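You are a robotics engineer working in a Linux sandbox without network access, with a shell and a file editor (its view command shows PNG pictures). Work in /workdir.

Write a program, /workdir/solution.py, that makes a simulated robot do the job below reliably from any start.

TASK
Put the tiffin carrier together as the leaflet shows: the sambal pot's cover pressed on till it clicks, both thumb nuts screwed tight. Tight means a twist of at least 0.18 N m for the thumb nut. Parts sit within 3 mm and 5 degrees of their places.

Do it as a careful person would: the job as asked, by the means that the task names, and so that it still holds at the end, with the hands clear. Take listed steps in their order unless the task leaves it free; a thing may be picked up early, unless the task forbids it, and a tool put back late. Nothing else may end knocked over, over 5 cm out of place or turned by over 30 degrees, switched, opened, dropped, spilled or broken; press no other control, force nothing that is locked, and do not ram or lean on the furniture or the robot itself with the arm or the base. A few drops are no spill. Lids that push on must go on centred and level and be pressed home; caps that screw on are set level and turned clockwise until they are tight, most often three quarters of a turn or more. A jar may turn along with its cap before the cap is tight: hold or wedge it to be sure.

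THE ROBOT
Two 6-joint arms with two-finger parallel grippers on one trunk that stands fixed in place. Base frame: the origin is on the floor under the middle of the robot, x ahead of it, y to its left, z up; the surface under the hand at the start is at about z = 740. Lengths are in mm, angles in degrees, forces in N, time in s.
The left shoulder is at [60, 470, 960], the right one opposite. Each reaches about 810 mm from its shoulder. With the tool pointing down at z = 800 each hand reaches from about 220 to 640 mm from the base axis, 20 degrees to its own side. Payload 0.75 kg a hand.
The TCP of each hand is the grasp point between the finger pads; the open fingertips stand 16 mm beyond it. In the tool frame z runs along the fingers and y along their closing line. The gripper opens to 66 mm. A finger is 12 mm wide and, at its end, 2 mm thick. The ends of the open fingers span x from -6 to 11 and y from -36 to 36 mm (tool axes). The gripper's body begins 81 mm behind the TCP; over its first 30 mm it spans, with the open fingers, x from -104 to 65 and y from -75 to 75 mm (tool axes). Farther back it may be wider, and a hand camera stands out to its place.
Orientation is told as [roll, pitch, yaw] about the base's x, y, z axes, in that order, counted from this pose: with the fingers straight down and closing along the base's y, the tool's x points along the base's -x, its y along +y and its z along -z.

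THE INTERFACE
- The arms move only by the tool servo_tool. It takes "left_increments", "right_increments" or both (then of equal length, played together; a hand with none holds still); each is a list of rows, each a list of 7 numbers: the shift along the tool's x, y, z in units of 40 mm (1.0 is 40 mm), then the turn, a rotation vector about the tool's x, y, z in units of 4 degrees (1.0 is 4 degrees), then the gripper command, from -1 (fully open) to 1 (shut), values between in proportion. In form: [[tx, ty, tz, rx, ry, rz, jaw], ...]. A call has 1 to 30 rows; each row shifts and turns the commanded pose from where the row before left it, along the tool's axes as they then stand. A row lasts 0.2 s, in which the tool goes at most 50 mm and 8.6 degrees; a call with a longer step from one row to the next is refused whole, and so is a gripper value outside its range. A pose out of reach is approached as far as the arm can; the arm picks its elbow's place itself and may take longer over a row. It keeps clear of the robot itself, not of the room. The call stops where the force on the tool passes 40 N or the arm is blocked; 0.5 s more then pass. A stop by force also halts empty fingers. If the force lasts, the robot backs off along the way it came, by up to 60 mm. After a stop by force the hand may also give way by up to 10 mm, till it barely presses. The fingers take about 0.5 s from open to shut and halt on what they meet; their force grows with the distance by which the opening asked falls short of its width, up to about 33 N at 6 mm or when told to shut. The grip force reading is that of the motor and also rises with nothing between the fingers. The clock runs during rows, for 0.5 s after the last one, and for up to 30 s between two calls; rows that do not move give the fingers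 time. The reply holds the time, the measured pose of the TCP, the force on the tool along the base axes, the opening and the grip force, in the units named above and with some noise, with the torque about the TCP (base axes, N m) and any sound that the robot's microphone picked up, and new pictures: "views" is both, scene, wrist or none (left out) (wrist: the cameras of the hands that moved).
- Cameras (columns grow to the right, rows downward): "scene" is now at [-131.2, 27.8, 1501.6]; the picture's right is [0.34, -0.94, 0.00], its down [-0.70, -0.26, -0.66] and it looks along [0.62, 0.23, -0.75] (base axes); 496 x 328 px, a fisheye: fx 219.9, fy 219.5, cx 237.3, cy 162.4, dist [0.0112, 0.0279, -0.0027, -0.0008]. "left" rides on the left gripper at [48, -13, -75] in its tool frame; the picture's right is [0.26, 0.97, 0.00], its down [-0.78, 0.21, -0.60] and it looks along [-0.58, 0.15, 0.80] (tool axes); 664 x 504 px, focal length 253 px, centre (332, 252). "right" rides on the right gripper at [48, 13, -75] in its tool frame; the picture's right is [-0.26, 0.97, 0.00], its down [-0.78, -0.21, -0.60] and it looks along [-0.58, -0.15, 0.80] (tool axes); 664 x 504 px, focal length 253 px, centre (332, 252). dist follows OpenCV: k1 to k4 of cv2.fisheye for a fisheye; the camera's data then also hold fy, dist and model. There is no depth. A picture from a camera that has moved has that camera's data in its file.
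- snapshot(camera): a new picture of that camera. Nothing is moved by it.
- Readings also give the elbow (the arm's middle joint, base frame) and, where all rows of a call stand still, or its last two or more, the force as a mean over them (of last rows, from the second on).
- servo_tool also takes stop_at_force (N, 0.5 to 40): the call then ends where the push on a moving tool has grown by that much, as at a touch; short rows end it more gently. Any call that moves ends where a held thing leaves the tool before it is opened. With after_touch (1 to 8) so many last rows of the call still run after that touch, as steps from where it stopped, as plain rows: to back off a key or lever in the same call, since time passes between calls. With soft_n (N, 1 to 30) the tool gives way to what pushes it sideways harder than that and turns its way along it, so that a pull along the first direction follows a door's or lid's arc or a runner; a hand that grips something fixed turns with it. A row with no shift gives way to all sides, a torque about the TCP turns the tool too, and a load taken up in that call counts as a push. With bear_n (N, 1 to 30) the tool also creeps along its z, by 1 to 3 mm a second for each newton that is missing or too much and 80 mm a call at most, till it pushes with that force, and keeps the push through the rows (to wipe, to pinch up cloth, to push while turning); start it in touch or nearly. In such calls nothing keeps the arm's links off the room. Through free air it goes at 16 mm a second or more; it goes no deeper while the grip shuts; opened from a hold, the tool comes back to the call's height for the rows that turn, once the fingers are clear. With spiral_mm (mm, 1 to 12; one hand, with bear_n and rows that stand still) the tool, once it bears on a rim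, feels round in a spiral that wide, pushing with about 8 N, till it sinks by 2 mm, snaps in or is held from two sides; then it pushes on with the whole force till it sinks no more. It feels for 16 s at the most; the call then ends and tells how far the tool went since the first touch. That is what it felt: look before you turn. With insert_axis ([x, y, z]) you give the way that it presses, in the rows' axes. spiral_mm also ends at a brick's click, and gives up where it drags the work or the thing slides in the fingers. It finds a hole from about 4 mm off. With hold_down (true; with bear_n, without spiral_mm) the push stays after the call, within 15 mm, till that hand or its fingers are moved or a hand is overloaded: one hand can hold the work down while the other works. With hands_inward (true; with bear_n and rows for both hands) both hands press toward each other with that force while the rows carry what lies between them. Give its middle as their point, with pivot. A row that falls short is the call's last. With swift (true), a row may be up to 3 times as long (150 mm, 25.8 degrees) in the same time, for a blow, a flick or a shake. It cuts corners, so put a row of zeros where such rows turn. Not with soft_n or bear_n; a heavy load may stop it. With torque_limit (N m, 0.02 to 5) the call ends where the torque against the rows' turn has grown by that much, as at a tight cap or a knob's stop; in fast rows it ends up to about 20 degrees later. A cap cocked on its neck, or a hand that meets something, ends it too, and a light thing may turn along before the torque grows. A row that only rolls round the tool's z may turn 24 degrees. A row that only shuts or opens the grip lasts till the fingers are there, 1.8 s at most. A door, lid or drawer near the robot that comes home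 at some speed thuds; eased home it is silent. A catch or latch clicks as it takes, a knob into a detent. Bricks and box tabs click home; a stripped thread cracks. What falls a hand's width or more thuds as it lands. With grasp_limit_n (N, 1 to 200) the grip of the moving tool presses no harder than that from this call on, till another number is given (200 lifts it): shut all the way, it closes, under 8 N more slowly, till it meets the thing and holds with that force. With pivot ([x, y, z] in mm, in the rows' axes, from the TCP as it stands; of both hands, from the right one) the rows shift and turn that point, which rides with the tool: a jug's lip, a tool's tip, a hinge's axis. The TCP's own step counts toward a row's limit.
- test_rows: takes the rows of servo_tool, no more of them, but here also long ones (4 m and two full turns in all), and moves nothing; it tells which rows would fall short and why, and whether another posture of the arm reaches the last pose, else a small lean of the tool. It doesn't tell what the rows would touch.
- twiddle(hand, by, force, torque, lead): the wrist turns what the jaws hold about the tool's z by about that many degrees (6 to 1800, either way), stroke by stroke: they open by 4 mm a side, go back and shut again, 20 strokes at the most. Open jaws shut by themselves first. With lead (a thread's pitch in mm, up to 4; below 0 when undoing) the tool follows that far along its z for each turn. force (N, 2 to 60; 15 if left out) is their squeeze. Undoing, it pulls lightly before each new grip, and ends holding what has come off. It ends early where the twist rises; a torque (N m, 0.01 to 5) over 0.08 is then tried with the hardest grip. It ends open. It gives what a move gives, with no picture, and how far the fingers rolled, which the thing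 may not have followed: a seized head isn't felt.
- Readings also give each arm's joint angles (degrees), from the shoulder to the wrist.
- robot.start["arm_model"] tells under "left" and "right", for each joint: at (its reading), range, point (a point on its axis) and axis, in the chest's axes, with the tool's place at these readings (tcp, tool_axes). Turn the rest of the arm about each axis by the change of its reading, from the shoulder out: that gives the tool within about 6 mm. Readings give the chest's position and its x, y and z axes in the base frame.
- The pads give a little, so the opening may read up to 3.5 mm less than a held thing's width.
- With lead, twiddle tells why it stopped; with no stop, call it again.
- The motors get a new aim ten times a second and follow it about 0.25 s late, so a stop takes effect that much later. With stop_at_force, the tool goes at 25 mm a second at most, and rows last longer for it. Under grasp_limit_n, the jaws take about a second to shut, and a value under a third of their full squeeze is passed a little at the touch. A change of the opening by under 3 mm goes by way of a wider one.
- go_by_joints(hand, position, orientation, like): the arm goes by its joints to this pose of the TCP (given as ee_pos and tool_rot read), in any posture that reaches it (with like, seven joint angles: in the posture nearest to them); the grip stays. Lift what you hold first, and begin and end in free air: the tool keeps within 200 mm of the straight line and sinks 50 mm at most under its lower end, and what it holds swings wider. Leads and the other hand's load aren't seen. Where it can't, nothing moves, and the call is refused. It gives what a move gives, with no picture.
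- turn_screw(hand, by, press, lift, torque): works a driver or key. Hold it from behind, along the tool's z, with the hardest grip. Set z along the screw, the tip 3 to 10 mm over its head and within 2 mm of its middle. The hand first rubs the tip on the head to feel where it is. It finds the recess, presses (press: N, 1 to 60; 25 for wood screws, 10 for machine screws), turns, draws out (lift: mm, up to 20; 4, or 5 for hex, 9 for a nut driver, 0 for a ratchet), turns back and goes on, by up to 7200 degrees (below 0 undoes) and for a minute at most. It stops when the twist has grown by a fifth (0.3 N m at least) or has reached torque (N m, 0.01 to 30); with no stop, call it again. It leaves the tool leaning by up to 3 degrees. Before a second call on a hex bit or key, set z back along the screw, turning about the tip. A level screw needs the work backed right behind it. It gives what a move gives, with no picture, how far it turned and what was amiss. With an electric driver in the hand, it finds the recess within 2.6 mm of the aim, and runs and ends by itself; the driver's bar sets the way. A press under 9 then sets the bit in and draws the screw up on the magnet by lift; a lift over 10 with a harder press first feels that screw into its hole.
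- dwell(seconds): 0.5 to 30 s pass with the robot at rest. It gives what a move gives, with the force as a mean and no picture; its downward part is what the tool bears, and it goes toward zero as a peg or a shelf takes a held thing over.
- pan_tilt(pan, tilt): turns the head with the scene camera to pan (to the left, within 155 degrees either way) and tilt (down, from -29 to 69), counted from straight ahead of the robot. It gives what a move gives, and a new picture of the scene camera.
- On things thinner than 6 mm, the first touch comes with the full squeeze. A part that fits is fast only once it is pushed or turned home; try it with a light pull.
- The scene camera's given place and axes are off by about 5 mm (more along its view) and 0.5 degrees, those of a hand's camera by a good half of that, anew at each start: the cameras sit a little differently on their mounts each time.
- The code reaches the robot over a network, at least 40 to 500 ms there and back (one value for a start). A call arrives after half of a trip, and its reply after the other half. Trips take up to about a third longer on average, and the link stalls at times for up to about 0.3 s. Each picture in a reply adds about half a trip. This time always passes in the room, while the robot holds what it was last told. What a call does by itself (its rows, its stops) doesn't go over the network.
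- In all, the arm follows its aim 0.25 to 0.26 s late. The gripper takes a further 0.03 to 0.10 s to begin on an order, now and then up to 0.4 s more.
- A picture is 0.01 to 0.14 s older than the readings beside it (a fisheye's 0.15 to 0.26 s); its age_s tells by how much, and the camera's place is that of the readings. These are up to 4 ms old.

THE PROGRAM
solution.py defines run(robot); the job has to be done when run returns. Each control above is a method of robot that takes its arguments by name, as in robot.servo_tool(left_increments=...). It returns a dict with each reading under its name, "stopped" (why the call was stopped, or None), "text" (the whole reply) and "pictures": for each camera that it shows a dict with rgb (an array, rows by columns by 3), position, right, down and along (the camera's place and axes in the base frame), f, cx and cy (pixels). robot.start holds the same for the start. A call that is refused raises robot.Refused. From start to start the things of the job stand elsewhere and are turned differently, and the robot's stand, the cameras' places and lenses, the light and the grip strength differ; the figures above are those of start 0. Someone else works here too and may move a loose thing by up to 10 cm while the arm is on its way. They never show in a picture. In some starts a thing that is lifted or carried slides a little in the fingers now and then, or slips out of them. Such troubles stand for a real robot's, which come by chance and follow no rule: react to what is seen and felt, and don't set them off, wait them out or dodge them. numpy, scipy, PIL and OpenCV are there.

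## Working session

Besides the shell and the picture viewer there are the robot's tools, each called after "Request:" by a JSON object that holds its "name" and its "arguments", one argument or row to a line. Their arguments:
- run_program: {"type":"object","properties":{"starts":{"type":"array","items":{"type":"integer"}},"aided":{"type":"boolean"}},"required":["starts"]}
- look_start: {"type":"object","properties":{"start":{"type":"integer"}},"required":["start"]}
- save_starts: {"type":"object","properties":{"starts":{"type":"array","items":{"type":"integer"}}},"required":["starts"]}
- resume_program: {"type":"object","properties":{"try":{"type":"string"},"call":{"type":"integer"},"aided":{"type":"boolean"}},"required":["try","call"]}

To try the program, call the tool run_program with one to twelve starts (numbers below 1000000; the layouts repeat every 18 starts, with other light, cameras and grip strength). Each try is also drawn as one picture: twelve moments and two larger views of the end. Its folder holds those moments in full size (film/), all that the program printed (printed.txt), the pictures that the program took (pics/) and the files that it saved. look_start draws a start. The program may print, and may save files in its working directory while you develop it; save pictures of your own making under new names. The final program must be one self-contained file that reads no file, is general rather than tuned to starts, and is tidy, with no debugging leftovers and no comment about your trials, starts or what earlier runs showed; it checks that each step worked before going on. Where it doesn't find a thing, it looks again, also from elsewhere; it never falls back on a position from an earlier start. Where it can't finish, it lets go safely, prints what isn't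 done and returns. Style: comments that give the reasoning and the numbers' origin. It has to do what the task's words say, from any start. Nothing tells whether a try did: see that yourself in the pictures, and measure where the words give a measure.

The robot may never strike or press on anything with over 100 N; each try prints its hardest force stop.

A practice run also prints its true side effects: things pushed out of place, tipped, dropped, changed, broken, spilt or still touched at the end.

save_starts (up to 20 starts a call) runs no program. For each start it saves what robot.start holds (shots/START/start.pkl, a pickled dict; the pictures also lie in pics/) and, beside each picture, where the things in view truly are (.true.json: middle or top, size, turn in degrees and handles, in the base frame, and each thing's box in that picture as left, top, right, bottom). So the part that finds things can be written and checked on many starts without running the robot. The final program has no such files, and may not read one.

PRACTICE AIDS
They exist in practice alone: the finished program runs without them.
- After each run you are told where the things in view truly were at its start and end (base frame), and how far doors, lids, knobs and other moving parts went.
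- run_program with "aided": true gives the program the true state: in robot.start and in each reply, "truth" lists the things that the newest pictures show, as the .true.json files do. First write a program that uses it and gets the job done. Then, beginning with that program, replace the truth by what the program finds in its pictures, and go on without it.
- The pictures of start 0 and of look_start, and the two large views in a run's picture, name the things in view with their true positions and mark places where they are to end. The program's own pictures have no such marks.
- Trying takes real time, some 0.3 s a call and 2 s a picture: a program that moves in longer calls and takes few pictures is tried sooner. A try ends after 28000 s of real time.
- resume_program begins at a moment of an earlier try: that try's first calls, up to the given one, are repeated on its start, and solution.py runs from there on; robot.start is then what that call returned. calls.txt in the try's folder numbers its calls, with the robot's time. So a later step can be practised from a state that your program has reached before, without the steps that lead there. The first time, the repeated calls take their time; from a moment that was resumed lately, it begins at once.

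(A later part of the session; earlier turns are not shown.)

```bash
cd /workdir; ls; ls src dev runs; wc -l src/*.py dev/*.py; cat src/10_space.py src/20_arm.py
```

```text
dev
pics
runs
shots
solution.py
src
start0
tl.py
dev:
__pycache__
base.py
build.py
cal.py
geo.py
h.py
kin.py
mods.py
mont.py
probe1.py
probe2.py

runs:
002_start5
003_start4
004_start4
005_start13
005_start2
006_start0
006_start1
006_start10
006_start11
006_start2
006_start3
006_start4
006_start5
006_start6
006_start7
006_start8
006_start9
007_start12
007_start13
007_start14
007_start15
007_start16
007_start17

src:
10_space.py
20_arm.py
30_things.py
40_vision.py
  124 src/10_space.py
  135 src/20_arm.py
  271 src/30_things.py
  228 src/40_vision.py
   34 dev/base.py
    6 dev/build.py
   34 dev/cal.py
  115 dev/geo.py
   28 dev/h.py
   53 dev/kin.py
   34 dev/mods.py
   21 dev/mont.py
   26 dev/probe1.py
   13 dev/probe2.py
 1122 total
import itertools

import cv2
import numpy as np
from scipy.spatial.transform import Rotation

# ----------------------------------------------------------------------------
# Poses: 4 x 4 matrices, mm.  A twist is a shift (mm) and a rotation vector (rad).
# ----------------------------------------------------------------------------


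class Trouble(Exception):
    """A step did not work out; the text says what was seen or felt."""


def pose(turn=np.eye(3), place=(0, 0, 0)):
    T = np.eye(4)
    T[:3, :3], T[:3, 3] = turn, place
    return T


def shift(x=0, y=0, z=0):
    return pose(place=(x, y, z))


def about(axis, degrees):
    """A turn about axis 0, 1 or 2 (x, y or z)."""
    c, s = np.cos(np.radians(degrees)), np.sin(np.radians(degrees))
    i, j = (axis + 1) % 3, (axis + 2) % 3
    T = np.eye(4)
    T[i, i], T[i, j], T[j, i], T[j, j] = c, -s, s, c
    return T


def inverse(T):
    return pose(T[:3, :3].T, -T[:3, :3].T @ T[:3, 3])


def apply(T, points):
    return np.asarray(points, float) @ T[:3, :3].T + T[:3, 3]


def from_twist(twist):
    return pose(cv2.Rodrigues(np.array(twist[3:], float))[0], twist[:3])


def to_twist(T):
    return np.r_[T[:3, 3], Rotation.from_matrix(T[:3, :3]).as_rotvec()]


def adjoint(T):
    """Carries a small twist from T's own axes to those that T is given in."""
    R, (x, y, z) = T[:3, :3], T[:3, 3]
    A = np.zeros((6, 6))
    A[:3, :3] = A[3:, 3:] = R
    A[:3, 3:] = np.array([[0, -z, y], [z, 0, -x], [-y, x, 0]]) @ R
    return A


def spread(mm, degrees):
    """The standard deviations of a twist; each part is one number or three."""
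    return np.r_[np.ones(3) * mm, np.ones(3) * np.radians(degrees)]


def heading(T):
    return np.degrees(np.arctan2(T[1, 0] - T[0, 1], T[0, 0] + T[1, 1]))


def tilt(T):
    """The angle between T's z and the vertical, up or down."""
    return np.degrees(np.arccos(min(abs(T[2, 2]), 1)))


def level(T):
    return shift(*T[:3, 3]) @ about(2, heading(T))


def unit(v):
    return v / (np.linalg.norm(v, axis=-1, keepdims=True) + 1e-12)


# ----------------------------------------------------------------------------
# The arms' kinematics.  Link lengths and ranges are those of robot.start's
# arm model; joints turn about z, y, y, x, y, x of the link before them.
# ----------------------------------------------------------------------------

AXES = (2, 1, 1, 0, 1, 0)
UPPER_ARM, FOREARM, HAND = np.array([59.55, 0, 300]), 300.0, 199.74
LINKS = [shift(), shift(*UPPER_ARM), shift(FOREARM), shift(), shift(), shift(HAND) @ about(1, 90)]
# The wrist stays bent one way, off its singular straight posture, and the
# elbow stays 14 degrees short of straight, so that corrections have room.
JOINT_RANGE = np.array([[-130, 130], [-70, 68], [-65, 80], [-110, 110], [12, 120], [-170, 170]])
DOWN = about(1, 180)  # the tool at roll, pitch, yaw = 0


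def joint_frames(shoulder, q):
    """The frame of each joint, and last that of the TCP."""
    frames, T = [], shift(*shoulder)
    for axis, angle, link in zip(AXES, q, LINKS):
        frames.append(T @ about(axis, angle))
        T = frames[-1] @ link
    return frames + [T]


def joints_for(shoulder, T):
    """The joint angles that give the TCP this pose, elbow up; None if too far."""
    x, y, z = T[:3, 3] - HAND * T[:3, 2] - shoulder
    upper, far = np.linalg.norm(UPPER_ARM), np.linalg.norm([x, y, z])
    if not 50 < far < upper + FOREARM:
        return None
    crook = np.arctan2(UPPER_ARM[0], UPPER_ARM[2])
    rise = np.arcsin(z / far) + np.arccos((upper ** 2 + far ** 2 - FOREARM ** 2) / (2 * upper * far))
    elbow = np.arccos((upper ** 2 + FOREARM ** 2 - far ** 2) / (2 * upper * FOREARM))
    q = np.degrees([np.arctan2(y, x), np.pi / 2 - rise - crook, np.pi / 2 + crook - elbow])
    M = (about(2, q[0]) @ about(1, q[1] + q[2])).T[:3, :3] @ T[:3, :3] @ about(1, -90)[:3, :3]
    wrist = np.arctan2(M[1, 0], -M[2, 0]), np.arccos(np.clip(M[0, 0], -1, 1)), np.arctan2(M[0, 1], M[0, 2])
    return np.r_[q, np.degrees(wrist)]


def jacobian(shoulder, q):
    """The twist, in base axes about the base's origin, for a degree of each joint."""
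    frames = np.array(joint_frames(shoulder, q)[:6])
    axes = frames[range(6), :3, AXES]
    return np.radians(np.c_[np.cross(frames[:, :3, 3], axes), axes].T)


# ----------------------------------------------------------------------------
# Moving an arm
# ----------------------------------------------------------------------------

OPEN = 66.0
# A moving joint trails its command by this many degrees (its friction over its
# stiffness), measured by driving each joint to and fro.
DEAD_BAND = np.array([0.27, 0.5, 0.42, 0.05, 0.08, 0.27])
# Degrees that a joint gives way for each N m, from its sag under gravity.
GIVE = np.array([0.2, 0.14, 0.11, 0.5, 0.3, 3.0])


class Arm:
    """One arm.  All poses and joint angles are true ones: readings plus `offset`."""

    def __init__(self, robot, side):
        self.robot, self.side = robot, side
        self.sign = 1 if side == "left" else -1
        self.shoulder = np.array([60.0, 470.0 * self.sign, 960.0])
        self.offset = np.zeros(6)      # true minus read joint angles; see Eyes.adjust
        self.sag = np.zeros(6)         # command minus reading in the middle of the dead band
        self.opening = OPEN            # as commanded
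        self.held = self.grip = None   # the thing in the hand and its pose in tool axes
        self.sounds = ""
        self.take_reading(robot.start)
        self.command = self.reading.copy()
        self.told_mount = inverse(self.tcp_at(self.reading)) @ camera_pose(robot.start["pictures"][side])
        self.mount = self.told_mount.copy()

    def take_reading(self, reply):
        turn = Rotation.from_euler("xyz", reply[self.side + "_tool_rot"], degrees=True).as_matrix()
        self.reading = joints_for(self.shoulder, pose(turn, reply[self.side + "_ee_pos"]) @ DOWN)
        self.width = reply[self.side + "_grip_width"]
        self.reply = reply

    @property
    def q(self):
        return self.reading + self.offset

    @property
    def tcp(self):
        return self.tcp_at(self.q)

    def tcp_at(self, q):
        return joint_frames(self.shoulder, q)[-1]

    def reach(self, T, spare=0):
        """The joint angles for this pose if they lie `spare` degrees within range."""
        q = joints_for(self.shoulder, T)
        if q is not None and np.all((q > JOINT_RANGE[:, 0] + spare) & (q < JOINT_RANGE[:, 1] - spare)):
            return q
        return None

    def play(self, commands, rest=0, **options):
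        """Sends joint commands as rows, one each, and `rest` rows that stand still."""
        jaw = 1 - 2 * self.opening / OPEN
        poses = [self.tcp_at(c) for c in [self.command, *commands]]
        steps = [to_twist(inverse(a) @ b) / spread(40, 4) for a, b in zip(poses, poses[1:])]
        rows = [[*map(float, step), jaw] for step in steps + [np.zeros(6)] * rest]
        for first in range(0, len(rows), 30):
            self.take_reading(self.robot.servo_tool(**{self.side + "_increments": rows[first:first + 30]}, **options))
            self.sounds += self.reply["text"]
            if self.reply["stopped"]:
                self.forget_command()
                raise Trouble(f"the {self.side} arm was stopped: {self.reply['stopped']}")
        if len(commands):
            self.command = commands[-1]

    def forget_command(self):
        """After the robot has set its own aim, that aim is about where the arm is."""
        self.command = self.reading + self.sag

    def follow(self, way, pace=40, touching=False):
        """Goes through these joint angles, `pace` mm and a fifth as many degrees a row.

        Each joint is led by its dead band, so that it starts at once and ends on
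        the spot.  In free air the lag that is left shows how far the joint sags."""
        start, commands = self.reading, []
        lead = self.command - start
        for a, b in zip([self.q, *way], way):
            moving = np.abs(b - a) > 0.02
            lead = np.where(moving, self.sag + DEAD_BAND * np.sign(b - a), lead)
            probes = [self.tcp_at(a + (b - a) * t) for t in np.linspace(0, 1, 7)]
            size = np.max([np.linalg.norm(to_twist(inverse(u) @ v).reshape(2, 3), axis=1)
                           for u, v in zip(probes, probes[1:])], axis=0) * 6
            count = int(max(size[0] / pace, np.degrees(size[1]) / min(pace / 5, 6.5))) + 1
            commands += [a + (b - a) * (k + 1) / count - self.offset + lead for k in range(count)]
        self.play(commands, rest=1)
        if not touching:
            went = moving & ((self.reading - start) * np.sign(b - a) > 0.08) | (np.abs(b - a) > 1)
            self.sag = np.where(went, self.command - self.reading - DEAD_BAND * np.sign(b - a), self.sag)

    def miss(self, goal, point):
        """How far a point of the tool is from its place at the goal, and the turn left."""
        now = self.tcp
        return np.r_[apply(goal, point) - apply(now, point), to_twist(goal @ inverse(now))[3:]]

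    def steer(self, goal, point=(0, 0, 0), pace=15, touching=False):
        """One straight move to the goal.

        The three big joints stick and cannot be turned back by a hair.  Where
        that would be needed they stay, and the wrist, which follows exactly,
        brings `point` (tool axes) to its place sideways and sets the heading."""
        end = joints_for(self.shoulder, goal)
        if end is None:
            raise Trouble(f"a place is out of the {self.side} arm's reach")
        start, twist = self.tcp, to_twist(inverse(self.tcp) @ goal)
        count = int(np.linalg.norm(twist[:3]) / 15) + 1
        way = np.array([joints_for(self.shoulder, start @ from_twist(twist * (k + 1) / count)) for k in range(count)])
        turn = end - self.q
        back = turn * (self.command - self.reading - self.sag) < 0
        stay = (np.abs(turn) < np.where(back, 0.15, 0.05)) & (np.arange(6) < 3)
        change = np.where(stay, -turn, 0)
        J = (adjoint(shift(*-apply(goal, point))) @ jacobian(self.shoulder, end))[[0, 1, 5]] * [[1], [1], [100]]
        change[3:] = -np.linalg.solve(J[:, 3:].T @ J[:, 3:] + 0.02 * np.eye(3), J[:, 3:].T @ J @ change)
        self.follow(list(way + change * (np.arange(count)[:, None] + 1) / count), pace, touching)

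    def settle(self, goal, point=(0, 0, 0), within=0.4):
        """Steers till the point is within so many mm sideways, and near in height."""
        for _ in range(6):
            miss = self.miss(goal, point)
            if max(np.hypot(*miss[:2]), abs(miss[2]) / 3, 50 * abs(miss[5]), 25 * np.hypot(*miss[3:5])) < within:
                return
            self.steer(goal, point)

    def set_opening(self, opening):
        self.opening = float(np.clip(opening, 0, OPEN))
        self.play([], rest=3)


def camera_pose(picture):
    u, _, v = np.linalg.svd(np.transpose([picture["right"], picture["down"], picture["along"]]))
    return pose(u @ v, picture["position"])
```

```bash
cd /workdir; cat src/30_things.py
```

```text
# ----------------------------------------------------------------------------
# The things.  Each has its own axes: the origin in the middle of its foot, z up,
# x along its lugs or its length.  The sizes were measured in pictures taken
# from several sides with calibrated cameras.
#
# An outline is a list of edges; an edge is rows of: a point, the direction along
# the edge, the direction outward, and its shade (+1: lighter outside, -1: darker
# outside, 0: either).  Outlines depend on `eye`, the camera's place in those axes.
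# ----------------------------------------------------------------------------

TABLE, TRAY_FLOOR = 740.0, 744.0
ROD_X, ROD_TOP = 69.0, 169.0


def circle(radius, z, count, shade=0, x=0, arc=(0, 360)):
    angle = np.radians(arc[0] + (arc[1] - arc[0]) * (np.arange(count) + 0.5) / count)
    c, s, zero = np.cos(angle), np.sin(angle), np.zeros(count)
    return np.array([x + radius * c, radius * s, zero + z, -s, c, zero, c, s, zero, zero + shade]).T


def facing(edge, eye):
    return np.sum((eye - edge[:, :3]) * edge[:, 6:9], axis=1) > 0


def near_half(edge, eye):
    return edge[facing(edge, eye)]


def band(radius, z_near, z_far, count, eye, shade=0):
    """The outline of a short upright band: at one height in front, at another behind."""
    edge = circle(radius, z_far, count, shade)
    edge[facing(edge, eye), 2] = z_near
    return edge


def stroke(a, b, count, outward=(0, 0, 1), shade=0):
    a, b = np.array(a, float), np.array(b, float)
    points = a + (b - a) * (np.arange(count)[:, None] + 0.5) / count
    return np.c_[points, np.tile([*unit(b - a), *outward, shade], (count, 1))]


def flanks(a, b, radius, count, eye, shade=0):
    """The two lines that bound a cylinder from a to b, as seen from the eye."""
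    a, b = np.array(a, float), np.array(b, float)
    along = unit(b - a)
    toward = eye - a - along * ((eye - a) @ along)
    lean = min(radius / np.linalg.norm(toward), 0.99)
    across = np.sqrt(1 - lean ** 2) * np.cross(along, unit(toward))
    return np.vstack([stroke(a + radius * out, b + radius * out, count, out, shade)
                      for out in (lean * unit(toward) + across, lean * unit(toward) - across)])


def both_ends(edges):
    """These edges and their twins, half a turn about z."""
    return [np.vstack([edge, edge * [-1, -1, 1, -1, -1, 1, -1, -1, 1, 1]]) for edge in edges]


def both_sides(edge):
    return np.vstack([edge, edge * [1, -1, 1, 1, -1, 1, 1, -1, 1, 1]])


def lug_eyes(z):
    return both_ends([circle(9.55, z, 16, 0, ROD_X, (-125, 125)), circle(3.97, z, 12, 0, ROD_X),
                      both_sides(stroke((56, 6.9, z), (61, 6.9, z), 2))])


def tier_outline(eye):
    """The dark blue band round the rim, the foot and flanks of the wall, the two eyes."""
    return [band(52.3, 51, 48.7, 60, eye, -1), band(55, 48.8, 51, 60, eye), near_half(circle(54.5, 5.8, 40), eye),
            flanks((0, 0, 10), (0, 0, 42), 54.5, 6, eye), *lug_eyes(47.4)]


def lid_outline(eye):
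    return [circle(55.1, 9.1, 70, -1), near_half(circle(10.05, 9.4, 20, 1), eye),
            flanks((0, 0, 10), (0, 0, 23), 10.05, 4, eye, 1), *lug_eyes(10.5)]


def frame_outline(eye):
    lug = [both_sides(stroke((56, 10.5, 3.3), (79, 10.5, 3.3), 6, (0, 1, 0))),
           stroke((80, -9, 3.3), (80, 9, 3.3), 6, (1, 0, 0))]
    rods = [flanks((x, 0, z0), (x, 0, z1), 3, count, eye)
            for z0, z1, count in ((8, 150, 14), (157, 167, 5)) for x in (ROD_X, -ROD_X)]
    return [circle(51.9, 9.2, 50), circle(55, 9.2, 50), *both_ends(lug), *rods]


def handle_outline(eye):
    end = [circle(9.3, 5, 20, -1, ROD_X, (-125, 125)), circle(3.5, 5, 12, 1, ROD_X),
           both_sides(stroke((38, 8, 2.5), (60, 8, 2.5), 5, (0, 1, 0))),
           stroke((36, -7, 53), (36, 7, 53), 4, (1, 0, 0)), stroke((33, -7, 53), (33, 7, 53), 4, (-1, 0, 0)),
           both_sides(stroke((36, 8, 8), (36, 8, 48), 5, (0, 1, 0)))]
    return [flanks((-28, 0, 44), (28, 0, 44), 8, 12, eye), *both_ends(end)]


def pot_outline(eye):
    return [circle(18.7, 30, 36, 1), circle(20.5, 30, 36, -1), near_half(circle(22, 0.5, 24), eye),
            flanks((0, 0, 2), (0, 0, 20), 22, 4, eye)]


def cover_outline(eye):
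    return [circle(25, 11.5, 48), near_half(circle(25, 0, 48), eye), flanks((0, 0, 1), (0, 0, 10), 25, 2, eye)]


def nut_outline(eye):
    return [circle(12.8, 16, 32), circle(3, 16, 12, 1), near_half(circle(13, 0.5, 24), eye),
            flanks((0, 0, 2), (0, 0, 14), 13, 4, eye)]


def divider_outline(eye):
    """The plate's outline; its thickness shows on the side that is turned away."""
    front = 1.5 * np.sign(eye[1])
    ends = [stroke((x, y, 3), (x, y, 35), 8, (x, 0, 0)) for x in (50.5, -50.5)
            for y in [-front if eye[0] / x > 1 else front]]
    return [stroke((-49, -front, 37), (49, -front, 37), 20, (0, -front, 0)),
            stroke((-49, front, 37), (49, front, 37), 20, (0, front, 0)),
            *ends, *[stroke((x, front, 0), (x * 0.68, front, 0), 4, (0, 0, -1)) for x in (49, -49)]]


def tray_outline(rim):
    def outline(eye):
        edges = np.vstack(both_ends([stroke((150, -135, rim), (150, 135, rim), 30, (1, 0, 0), 1),
                                     stroke((-125, 160, rim), (125, 160, rim), 30, (0, 1, 0), 1)]))
        edges[facing(edges, eye), 2] = 0
        return [edges]
    return outline


def leaflet_outline(eye):
    """The printed face, which leans back from its lower edge, the y axis."""
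    return [stroke((0, -205, 0), (0, 205, 0), 40, (-1, 0, 0), -1),
            both_sides(stroke((2, 210, 5), (60, 210, 165), 14, (0, 1, 0), -1))]


def twice(*boxes):
    return [*boxes, *[(-x1, -x0, -y1, -y0, z0, z1) for x0, x1, y0, y1, z0, z1 in boxes]]


class Kind:
    """A shape.  Its body is rings (x, inner and outer radius, z from, z to), upright
    on the x axis, and boxes (x, y and z, each from and to)."""

    def __init__(self, outline, rings=(), boxes=(), is_round=False):
        self.outline, self.is_round = outline, is_round
        self.rings, self.boxes = np.reshape(rings, (-1, 5)), np.reshape(boxes, (-1, 6))
        # Points on the body for keeping the hands off it, closer together than a finger is wide.
        points = []
        for x, inner, outer, low, high in self.rings:
            for z in np.linspace(high, low, int((high - low) / 9) + 2):
                points.append(circle(outer, z, int(outer) + 3, x=x)[:, :3])
            points += [circle(r, high, int(r) + 1, x=x)[:, :3] for r in np.arange(inner, outer - 2, 12)]
        for box in self.boxes:
            points.append(list(itertools.product(*[np.linspace(a, b, int((b - a) / 8) + 2) for a, b in box.reshape(3, 2)])))
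        self.points = np.vstack(points)
        self.radius, self.height = np.hypot(*self.points[:, :2].T).max(), self.points[:, 2].max()

    def edges(self, eye):
        return np.vstack(self.outline(eye))

    def hides(self, points, eye, grow):
        """Which points the body, grown by so many mm, hides from the eye."""
        ray = eye - points + 1e-9
        low, high = self.boxes[:, None, ::2] - grow, self.boxes[:, None, 1::2] + grow
        a, b = (low - points) / ray, (high - points) / ray
        hidden = (np.minimum(a, b).max(2).clip(0) < np.maximum(a, b).min(2).clip(None, 1)).any(0)
        x, inner, outer, low, high = self.rings.T[:, :, None]
        a, b = (low - grow - points[:, 2]) / ray[:, 2], (high + grow - points[:, 2]) / ray[:, 2]
        enter, leave = np.minimum(a, b).clip(0), np.maximum(a, b).clip(None, 1)
        # Between those heights the ray's distance from the axis must pass through the ring's width.
        dx, dy = points[:, 0] - x, points[:, 1]
        closest = np.clip(-(dx * ray[:, 0] + dy * ray[:, 1]) / (ray[:, 0] ** 2 + ray[:, 1] ** 2), enter, leave)
        first, least, last = (np.hypot(dx + t * ray[:, 0], dy + t * ray[:, 1]) for t in (enter, closest, leave))
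        return hidden | ((enter < leave) & (least < outer + grow) & (np.maximum(first, last) > inner - grow)).any(0)


def lugs(low, high):
    return [(x, 4, 9.5, low, high) for x in (ROD_X, -ROD_X)], twice((55, 61, -6.9, 6.9, low, high))


def tier(rings=(), boxes=()):
    eyes, necks = lugs(43.5, 47.4)
    return Kind(tier_outline, [(0, 52.3, 54.5, 6, 51), (0, 0, 51.5, 0, 7.8), *eyes, *rings], [*necks, *boxes])


def tray(rim):
    return Kind(tray_outline(rim), boxes=twice((145, 150, -160, 160, 0, rim), (-150, 150, 155, 160, 0, rim)))


FRAME = Kind(frame_outline, [(0, 51.9, 55, 0, 9.2), (0, 0, 52, 0, 3.6), (ROD_X, 0, 3, 3, ROD_TOP), (-ROD_X, 0, 3, 3, ROD_TOP)],
             twice((55, 80, -10.5, 10.5, 0, 3.3)))
SLOTTED_TIER = tier(boxes=twice((-7, 7, 43, 52, 8, 42)))
PLAIN_TIER = tier()
SEATED_TIER = tier(rings=[(0, 23, 26, 8, 14)])
LID = Kind(lid_outline, [(0, 0, 55, 0, 9.1), (0, 0, 10, 9, 25), *lugs(7, 10.5)[0]], lugs(7, 10.5)[1])
HANDLE = Kind(handle_outline, [(x, 3.5, 9.3, 0, 5) for x in (ROD_X, -ROD_X)],
              [(-33, 33, -6, 6, 38, 50), *twice((33, 36, -8, 8, 0, 53), (36, 60, -8, 8, 0, 2.5))])
POT = Kind(pot_outline, [(0, 19, 22, 0, 21), (0, 18.7, 20.5, 21, 30)], is_round=True)
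COVER = Kind(cover_outline, [(0, 0, 25, 0, 11.5)], is_round=True)
NUT = Kind(nut_outline, [(0, 3, 12.8, 0, 16)], is_round=True)
DIVIDER = Kind(divider_outline, boxes=[(-50.5, 50.5, -1.5, 1.5, 0, 37)])
TIER_TRAY, LID_TRAY = tray(14), tray(11)
LEAFLET = Kind(leaflet_outline, boxes=[(z * 0.364, z * 0.364 + 1, -210, 210, z, z + 1) for z in range(1, 266, 12)])


class Thing:
    def __init__(self, name, kind):
        self.name, self.kind = name, kind
        self.stay = None       # where it is now; None while it is not found
        self.holder = None     # the arm that holds it
        self.fitted = False    # it has its place in the carrier

    @property
    def pose(self):
        return self.holder.tcp @ self.holder.grip if self.holder else self.stay.pose


class Stay:
    """A spell in which a thing stands still: its pose, and what is known of it
    without pictures (`guess`, with standard deviations `doubt` in its own axes)."""

    def __init__(self, guess, doubt):
        self.pose, self.guess, self.doubt = guess.copy(), guess.copy(), doubt


# ----------------------------------------------------------------------------
# The hand's body, in tool axes: blocks that taper from one rectangle (z, x from,
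# x to, y from, y to) to another.  The task gives its span; the finer shape is
# from pictures of one hand taken by the other.
# ----------------------------------------------------------------------------

FINGER = [(16, -4, 10, 0, 2.5), (-20, -15, 20, 0, 17), (-55, -29, 30, 0, 28), (-81, -24, 24, 0, 30)]


class Body:
    """Convex blocks, each as its corners and its six outward planes."""

    def __init__(self, blocks):
        self.corners = np.array([[(x, y, z) for z, x0, x1, y0, y1 in block for x in (x0, x1) for y in (y0, y1)]
                                 for block in blocks], float)
        a, b, c = (self.corners[:, k] for k in ([0, 4, 0, 2, 0, 1], [1, 5, 1, 3, 2, 3], [2, 6, 4, 6, 4, 5]))
        normals = unit(np.cross(b - a, c - a))
        self.normals = normals * np.sign(np.sum(normals * (a - self.corners.mean(1, keepdims=True)), 2, keepdims=True))
        self.offsets = np.sum(self.normals * a, 2, keepdims=True)

    def distance(self, points):
        """From each block to each point; a little too small off the corners."""
        return (self.normals @ points.T - self.offsets).max(1)

    def hides(self, points, eye, grow):
        here = self.normals @ points.T - self.offsets - grow
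        rate = self.normals @ (eye - points).T + 1e-9
        enter = np.where(rate < 0, -here / rate, 0).max(1).clip(0)
        leave = np.where(rate > 0, -here / rate, 1).min(1).clip(None, 1)
        return (enter < leave).any(0)


def block(x0, x1, y0, y1, z0, z1):
    return (z0, x0, x1, y0, y1), (z1, x0, x1, y0, y1)


def fingers(opening):
    return [[(z, x0, x1, side * (y0 + opening / 2), side * (y1 + opening / 2)) for z, x0, x1, y0, y1 in pair]
            for side in (1, -1) for pair in zip(FINGER, FINGER[1:])]


def hand_body(sign, opening):
    return Body(fingers(opening) + [
        block(-32, 28, -75, 75, -75, -108),                          # the fingers' rail
        block(-104, -30, -22, 22, -81, -132),                        # the bracket behind it
        block(28, 66, -13 * sign - 12, -13 * sign + 12, -68, -95),   # the camera
        block(-42, 42, -42, 42, -108, -240)])                        # the wrist
```

```bash
cd /workdir; cat src/40_vision.py; cat dev/h.py dev/build.py dev/probe1.py /tmp/v1.py
```

```text
# ----------------------------------------------------------------------------
# Seeing: outlines are fitted to the edges in the hand cameras' pictures
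# ----------------------------------------------------------------------------


def sample(image, places):
    """The image's values at these (column, row) places, an array of three axes."""
    return cv2.remap(image, places.astype(np.float32), None, cv2.INTER_LINEAR, borderMode=cv2.BORDER_REPLICATE)


class Picture:
    def __init__(self, arm, data, arms):
        self.arm, self.rgb, self.f = arm, np.asarray(data["rgb"]), data["f"]
        self.middle = np.array([data["cx"], data["cy"]]) - 0.5  # as a pixel's index
        self.size = np.array(self.rgb.shape[1::-1])
        self.reading = joints_for(arm.shoulder, camera_pose(data) @ inverse(arm.told_mount))
        self.slip = np.zeros(6)  # what the calibration leaves over, in camera axes
        self.screens = [(other, other.reading.copy(), hand_body(other.sign, other.width))
                        for other in arms if other is not arm]
        self.fingers = Body(fingers(arm.width))
        self.sightings = []
        self._image = self._slopes = None

    @property
    def camera(self):
        return self.arm.tcp_at(self.reading + self.arm.offset) @ self.arm.mount @ from_twist(self.slip)

    @property
    def image(self):
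        """Evenly exposed, with the shadows lifted and the grain smoothed."""
        if self._image is None:
            bright = np.percentile(self.rgb[::4, ::4].max(2), 80)
            self._image = cv2.GaussianBlur(190 * (self.rgb.astype(np.float32) / np.float32(bright)) ** 0.8, (0, 0), 0.7)
        return self._image

    @property
    def slopes(self):
        """The direction of each pixel's edge, toward the light side; short where it is faint."""
        if self._slopes is None:
            soft = cv2.GaussianBlur(self.image, (0, 0), 1.0)
            both = np.stack([cv2.Sobel(soft, -1, 1, 0), cv2.Sobel(soft, -1, 0, 1)], 3) / 8
            strongest = np.take_along_axis(both, (both ** 2).sum(3).argmax(2)[:, :, None, None], 2)[:, :, 0]
            self._slopes = strongest / np.sqrt((strongest ** 2).sum(2, keepdims=True) + 2.5 ** 2)
        return self._slopes

    def shelve(self):
        self._image = self._slopes = None

    def project(self, points):
        """Pixels for points in camera axes."""
        return self.middle + self.f * points[..., :2] / np.maximum(points[..., 2:], 1)

    def shows(self, points, others):
        """Which points (base axes) lie in the picture, not behind a hand or one of `others`."""
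        camera = self.camera
        eye, local = camera[:3, 3], apply(inverse(camera), points)
        pixels = self.project(local)
        free = (local[:, 2] > 15) & np.all((pixels > 4) & (pixels < self.size - 5), axis=1)
        bodies = [(camera @ inverse(self.arm.mount), self.fingers, 0.5)]
        bodies += [(arm.tcp_at(reading + arm.offset), body, 1) for arm, reading, body in self.screens]
        for T, body, grow in bodies + [(other.pose, other.kind, 0.5) for other in others]:
            if free.any():
                back = inverse(T)
                free[free] = ~body.hides(apply(back, points[free]), apply(back, eye), grow)
        return free

    def edges_of(self, kind, T, others):
        """The outline's points that can be seen with the thing at T, and their share of it."""
        eye = apply(inverse(T), self.camera[:3, 3])
        edges = kind.edges(eye)
        edges = edges[~kind.hides(edges[:, :3], eye, -0.6)]
        free = self.shows(apply(T, edges[:, :3]), others)
        return edges[free], free.mean()

    def trace(self, edges, seen):
        """For edge points of a thing at `seen` (camera axes): their pixels, the normals
        there, and how the pixels move with a twist of the thing in its own axes."""
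        points = apply(seen, edges[:, :3])
        lens = np.zeros((len(edges), 2, 3))
        lens[:, 0, 0] = lens[:, 1, 1] = 1
        lens[:, :, 2] = -points[:, :2] / points[:, 2:]
        lens = lens @ seen[:3, :3] * (self.f / points[:, 2])[:, None, None]
        along, outward = (np.einsum("nij,nj->ni", lens, edges[:, k:k + 3]) for k in (3, 6))
        normals = unit(along)[:, ::-1] * [1, -1]
        normals *= np.where(np.sum(normals * outward, 1, keepdims=True) < 0, -1, 1)
        return self.project(points), normals, np.concatenate([lens, np.cross(edges[:, None, :3], lens)], 2)

    def agreement(self, pixels, normals, shades):
        """From 0 to 1: how well the picture's edges run with the outline's."""
        cosine = np.sum(sample(self.slopes, pixels) * normals, -1)
        return np.where(cosine * shades < 0, 0, cosine ** 2)

    def nearest_edges(self, pixels, normals, shades, reach):
        """How far along each normal the best edge within `reach` pixels lies, and its contrast."""
        steps = np.arange(-reach - 1, reach + 1.01, 0.5)
        line = pixels[:, None] + steps[:, None] * normals[:, None]
        profile = sum(sample(self.image, line + k * normals[:, None, ::-1] * [1, -1]) for k in (-1, 0, 1)) / 3
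        change = profile[:, 2:] - profile[:, :-2]
        contrast = np.where(shades[:, None] * change.sum(2) < 0, 0, np.linalg.norm(change, axis=2))
        left, peak, right = contrast[:, :-2], contrast[:, 1:-1], contrast[:, 2:]
        merit = np.sqrt(peak) * ((peak > left) & (peak >= right)) * np.exp(-0.5 * (steps[2:-2] / reach) ** 2)
        best = np.arange(len(pixels)), merit.argmax(1)
        left, peak, right = left[best], peak[best], right[best]
        between = np.clip(0.5 * (left - right) / (left - 2 * peak + right - 1e-9), -1, 1)
        return steps[2:-2][best[1]] + 0.5 * between, peak * (merit[best] > 0)


def hunt(picture, kind, T, doubt, others, rng):
    """The pose within the doubt (a covariance, own axes) whose outline lies best on edges.

    Many poses are drawn; the best of them set the spread of the next draw."""
    camera, scatter = picture.camera, doubt
    for _ in range(4):
        edges, _ = picture.edges_of(kind, T, others)
        if len(edges) < 12:
            break
        edges = edges[::len(edges) // 110 + 1]
        pixels, normals, moves = picture.trace(edges, inverse(camera) @ T)
        blur = np.sqrt(np.einsum("nij,jk,nik->n", moves, scatter, moves)).mean()
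        if blur < 1.2:
            break
        twists = rng.standard_normal((int(min(60 * blur, 900)), 6)) @ np.linalg.cholesky(scatter).T
        twists[0] = 0
        moved = pixels + (twists @ moves.reshape(-1, 6).T).reshape(len(twists), -1, 2)
        best = twists[np.argsort(-picture.agreement(moved, normals, edges[:, 9]).mean(1))[:10]]
        T = T @ from_twist(best[0])
        scatter = 0.5 * (best - best[0]).T @ (best - best[0]) / len(best) + 0.06 * scatter
    return T


class Sighting:
    """One thing's outline fitted in one picture.

    `seen` is its pose in camera axes.  A further twist of it in its own axes has
    the misfit `weights @ twist - target`, in standard deviations.  `match` is the
    share of the outline in view that lies on an edge, `share` how much is in view."""

    def __init__(self, picture, kind, T, doubt, others, rng):
        self.picture, self.match, self.share = picture, 0.0, 0.0
        camera, guess = picture.camera, T
        T = hunt(picture, kind, T, doubt, others, rng)
        belief = np.linalg.inv(doubt) / 4
        for reach in (3, 2.5, 2, 1.5, 1.5):
            edges, self.share = picture.edges_of(kind, T, others)
            if len(edges) < 12:
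                return
            self.seen, away = inverse(camera) @ T, to_twist(inverse(guess) @ T)
            pixels, normals, moves = picture.trace(edges, self.seen)
            gaps, contrast = picture.nearest_edges(pixels, normals, edges[:, 9], reach)
            slopes, twist = np.einsum("ni,nij->nj", normals, moves), np.zeros(6)
            for k in range(4):
                # A clear edge is found to about 0.3 pixels; stray ones count for less and less.
                trust = np.clip(contrast / 12, 0, 1) * (contrast > 2.5) / 0.3 ** 2
                trust /= 1 + ((gaps - slopes @ twist) / max(0.3, reach / (2 + k))) ** 2
                twist = np.linalg.solve(slopes.T * trust @ slopes + belief, slopes.T * trust @ gaps - belief @ away)
            T = T @ from_twist(twist)
        self.pose = T
        aligned = picture.agreement((pixels + gaps[:, None] * normals)[None], normals, 0)[0] > 0.3
        self.match = np.mean((np.abs(gaps - slopes @ twist) < 0.75) & (contrast > 2.5) & aligned)
        rows = np.linalg.qr(np.c_[slopes, gaps] * np.sqrt(trust)[:, None], mode="r")[:6]
        # Blur and the model's own errors shift whole edges by some 0.1 pixels or mm,
        # which no number of points averages out; that tells most on the distance.
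        eye = inverse(self.seen)[:3, 3]
        bias = np.hypot(0.07, 0.1 * np.linalg.norm(eye) / picture.f)
        floor = np.diag(np.r_[[0.6 * bias] * 3, [bias / kind.radius] * 3] ** 2)
        floor[:3, :3] += np.outer(eye, eye) * (bias / kind.radius) ** 2
        rows = np.linalg.solve(np.linalg.cholesky(np.eye(6) + rows[:, :6] @ floor @ rows[:, :6].T), rows)
        self.weights, self.target = rows[:, :6], rows[:, 6]


# What is not known of an arm at the start: the task gives 2 to 6 degrees for the
# tool, made up by the joints' zeros, and some mm and 0.3 degrees for the camera.
CALIBRATION_DOUBT = np.r_[1.5, 1, 1, 3, 2, 3, spread((1.5, 1.5, 3), 0.3)]
SLIP_DOUBT = spread(0.3, 0.1)


def adjust(pictures, arms, rounds=3):
    """Finds the arms' calibration and the things' poses that best explain all sightings.

    Least squares over each arm's joint offsets and camera mount, each picture's
    slip and each stay's pose.  Returns a function that gives the covariance of a
    picture's camera pose, in its own axes."""
    stays = list({id(s.stay): s.stay for picture in pictures for s in picture.sightings}.values())
    slots, size = {}, 0
    for item in [*arms, *pictures, *stays]:
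        width = 12 if isinstance(item, Arm) else 6
        slots[id(item)], size = np.arange(size, size + width), size + width

    def camera_slopes(picture):
        arm = picture.arm
        return np.c_[adjoint(inverse(picture.camera)) @ jacobian(arm.shoulder, picture.reading + arm.offset), np.eye(6)]

    for _ in range(rounds):
        normal, pull = np.zeros((size, size)), np.zeros(size)

        def believe(item, away, weight):
            normal[slots[id(item)], slots[id(item)]] += weight
            pull[slots[id(item)]] -= weight * away

        for arm in arms:
            believe(arm, np.r_[arm.offset, to_twist(inverse(arm.told_mount) @ arm.mount)], CALIBRATION_DOUBT ** -2)
        for stay in stays:
            # A thing may lean on a rim or a peg, so a guess that is far off loses its weight.
            away = to_twist(inverse(stay.guess) @ stay.pose)
            believe(stay, away, 1 / (stay.doubt ** 2 + away ** 2 / 4))
        for picture in pictures:
            believe(picture, picture.slip, SLIP_DOUBT ** -2)
            back, slopes = inverse(picture.camera), np.c_[camera_slopes(picture), np.eye(6)]
            for s in picture.sightings:
                local = back @ s.stay.pose
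                twist = to_twist(inverse(s.seen) @ local)
                misfit = s.weights @ twist - s.target
                rows = s.weights @ np.c_[-adjoint(inverse(local)) @ slopes, np.eye(6)]
                s.misfit = misfit @ misfit
                trust = 1 / (1 + s.misfit / 25)
                slot = np.r_[slots[id(picture.arm)], slots[id(picture)], slots[id(s.stay)]]
                normal[np.ix_(slot, slot)] += trust * rows.T @ rows
                pull[slot] -= trust * rows.T @ misfit
        step = np.linalg.solve(normal, pull)
        for arm in arms:
            arm.offset = arm.offset + step[slots[id(arm)]][:6]
            arm.mount = arm.mount @ from_twist(step[slots[id(arm)]][6:])
        for picture in pictures:
            picture.slip = picture.slip + step[slots[id(picture)]]
        for stay in stays:
            stay.pose = stay.pose @ from_twist(step[slots[id(stay)]])
"""dev harness"""
import sys,pickle,time,glob,os; sys.path.insert(0,'/workdir/dev')
import build; exec(build.source(os.environ.get('UPTO','99')))
from mont import mont,plot
np.set_printoptions(precision=2, suppress=True, linewidth=170)
KINDS={'tiffin frame':FRAME,'green tiffin tier':SLOTTED_TIER,'yellow tiffin tier':PLAIN_TIER,'pink tiffin tier':SEATED_TIER,'tier divider':DIVIDER,'sambal pot':POT,'sambal pot cover':COVER,'tiffin lid':LID,'tiffin handle':HANDLE,'thumb nut':NUT,'black tier tray':TIER_TRAY,'black lid tray':LID_TRAY,'tiffin leaflet':LEAFLET}
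def truepose(t):
    n=t['name']; y=t['yaw']+(90 if n in('tier divider','black tier tray','black lid tray','tiffin leaflet') else 0)
    T=shift(*t['centre'][:2],t['centre'][2]-t['size'][2]/2 if t['tilt'] else t['foot_top_z'][0])@about(2,y)
    return T@shift(-96.5) if n=='tiffin leaflet' else T
class FakeRobot:
    def __init__(s,start): s.start=start
def loadsurvey(run):
    L=pickle.load(open(f'/workdir/runs/{run}/log.pkl','rb')); R=FakeRobot(L['start']); arms=[Arm(R,s) for s in('left','right')]; pics=[]; truth={}
    for s in L['shots']:
        a=arms[s['side']=='right']; a.width=s['width']; pics.append(Picture(a,s['pic'],[]))
        for t in s['truth']: truth[(t['name'],tuple(np.round(np.array(t['centre'])/20)))]=t
    return arms,pics,list(truth.values())
def overlay(pic,items,others=(),size=400,pad=10,full=False,flip=True):
    U=[]
    for kind,T in items:
        e,_=pic.edges_of(kind,T,others); U.append(pic.project(apply(inverse(pic.camera)@T,e[:,:3])))
    u=np.vstack(U)
    if full or len(u)<3: lo,hi=np.array([0,0]),pic.size
    else: lo=np.maximum(u.min(0).astype(int)-pad,0); hi=np.minimum(u.max(0).astype(int)+pad,pic.size)
    S=size/(hi-lo).max(); im=cv2.resize((255*(pic.rgb[lo[1]:hi[1],lo[0]:hi[0]]/255.)**.7).astype(np.uint8),None,fx=S,fy=S,interpolation=cv2.INTER_CUBIC)
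    for x in (u-lo+.5)*S-.5: cv2.circle(im,tuple(int(v) for v in np.round(x*16)),14,(255,0,255),-1,cv2.LINE_AA,4)
    return im[::-1,::-1] if flip else im
import glob,sys
def source(upto='99'): return ''.join(open(f).read() for f in sorted(glob.glob('/workdir/src/*.py')) if f.split('/')[-1][:2]<=upto)
if __name__=='__main__':
    s=source()
    for f in sys.argv[1:]: s+='\n'+open(f).read()
    open('/workdir/solution.py','w').write(s)
import pickle,time
np.set_printoptions(precision=2, suppress=True, linewidth=160)
SURVEY=[(330,300,1010,0,0,0),(430,300,1010,0,10,0),(520,300,1010,0,22,0),(450,400,1000,65,10,-20),(420,430,1000,-90,-5,0),(440,280,1000,-90,12,0),(400,150,1010,-50,12,0),(330,110,1010,0,0,-15),(480,130,1020,0,20,-15)]
def run(robot):
    t0=time.time(); A={s:Arm(robot,s) for s in ['left','right']}; shots=[]; log=[]
    for a in A.values():
        a.take_reading(robot.go_by_joints(hand=a.side,position=[330,330*a.sign,1020],orientation=[0,0,0]))
        a.command=joints_for(a.shoulder,shift(330,330*a.sign,1020)@DOWN); print(a.reply['text'][:200].replace('\n','|'),a.command-a.reading)
    for a in A.values():
        park=a.q
        for x,y,z,yaw,tl,roll in SURVEY:
            T=shift(x,y*a.sign,z)@about(2,yaw*a.sign)@about(1,-tl)@about(0,roll*a.sign)@DOWN; q=a.reach(T)
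            if q is None: print('no',x,y,joints_for(a.shoulder,T)); continue
            a.follow([q]); r=robot.snapshot(camera=a.side); print(a.side,np.round(q),a.q-q,a.sag)
            shots.append(dict(side=a.side,pic=r['pictures'][a.side],truth=r.get('truth'),reading=a.reading.copy(),mount=a.told_mount,width=a.width))
        a.follow([park])
    print('survey',time.time()-t0,a.reply['t'])
    a=A['left']
    for T in [shift(330,100,1000)@DOWN,shift(380,60,1000)@about(2,-40)@about(1,-20)@DOWN]:
        a.follow([a.reach(shift(z=25)@T)]); print('far',a.miss(shift(z=25)@T,(0,0,0))*[1,1,1,57,57,57])
        for d in [(0,0,0),(0,0,0),(1.5,0,0),(1.5,0,0),(-1,2,0),(-1,2,0),(-1,2,-4),(-1,2,-8),(-1,2,-30),(-1,2,-50),(-1,2,-40),(-1,2,0)]:
            G=shift(*d)@T; a.steer(G); print(d,a.miss(G,(0,0,0))*[1,1,1,57,57,57])
    a.follow([a.reach(shift(330,330,1020)@DOWN)])
    r=robot.snapshot(camera='scene')
    pickle.dump(dict(shots=shots,scene=r['pictures']['scene'],truth=r.get('truth'),start={k:v for k,v in robot.start.items()}),open('log.pkl','wb'))
    print('time',time.time()-t0)
exec(open('/workdir/dev/h.py').read())
rng=np.random.default_rng(0)
def truthcal(run,verbose=True):
    arms,pics,truth=loadsurvey(run); things=[]
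    for t in truth:
        th=Thing(t['name'],KINDS[t['name']]); th.stay=Stay(truepose(t),spread(.5,(1.5,1.5,.5) if t['tilt'] else (.3,.3,.5))); things.append(th)
    for stage in range(3):
        for p in pics:
            p.sightings=[]
            for th in things:
                if not any(k in th.name for k in('tiffin tier','lid')) or 'tray' in th.name: continue
                A=adjoint(inverse(th.pose)@p.camera); D=A@np.diag(spread(*[(5,3),(1,.5),(.5,.2)][stage])**2)@A.T+np.diag(spread(.5,.5)**2)
                if np.linalg.norm(th.pose[:3,3]-p.camera[:3,3])>480: continue
                s=Sighting(p,th.kind,th.pose,D,[o for o in things if o is not th and o.kind.radius<100] if stage else [],rng); s.stay=th.stay; s.thing=th
                if s.share>.5 and s.match>.6: p.sightings.append(s)
            p.shelve()
        adjust(pics,arms,12 if stage==0 else 4)
    S=[s for p in pics for s in p.sightings]
    if verbose: print(run,len(S),'match %.2f misfit %.1f'%(np.median([s.match for s in S]),np.median([s.misfit for s in S])),*[np.r_[a.offset,to_twist(inverse(a.told_mount)@a.mount)[:3]] for a in arms],'slip',np.std([p.slip for p in pics],0)*[1,1,1,57,57,57])
    return arms,pics,things
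if __name__=='__main__':
    out={}
    for k in range(12):
        t0=time.time(); arms,pics,things=truthcal(f'006_start{k}'); out[k]=dict(cal=[(a.offset,a.mount) for a in arms],slip=[p.slip for p in pics],poses=[(t.name,t.pose) for t in things])
    print(time.time()-t0); pickle.dump(out,open('/tmp/cal6.pkl','wb'))
```

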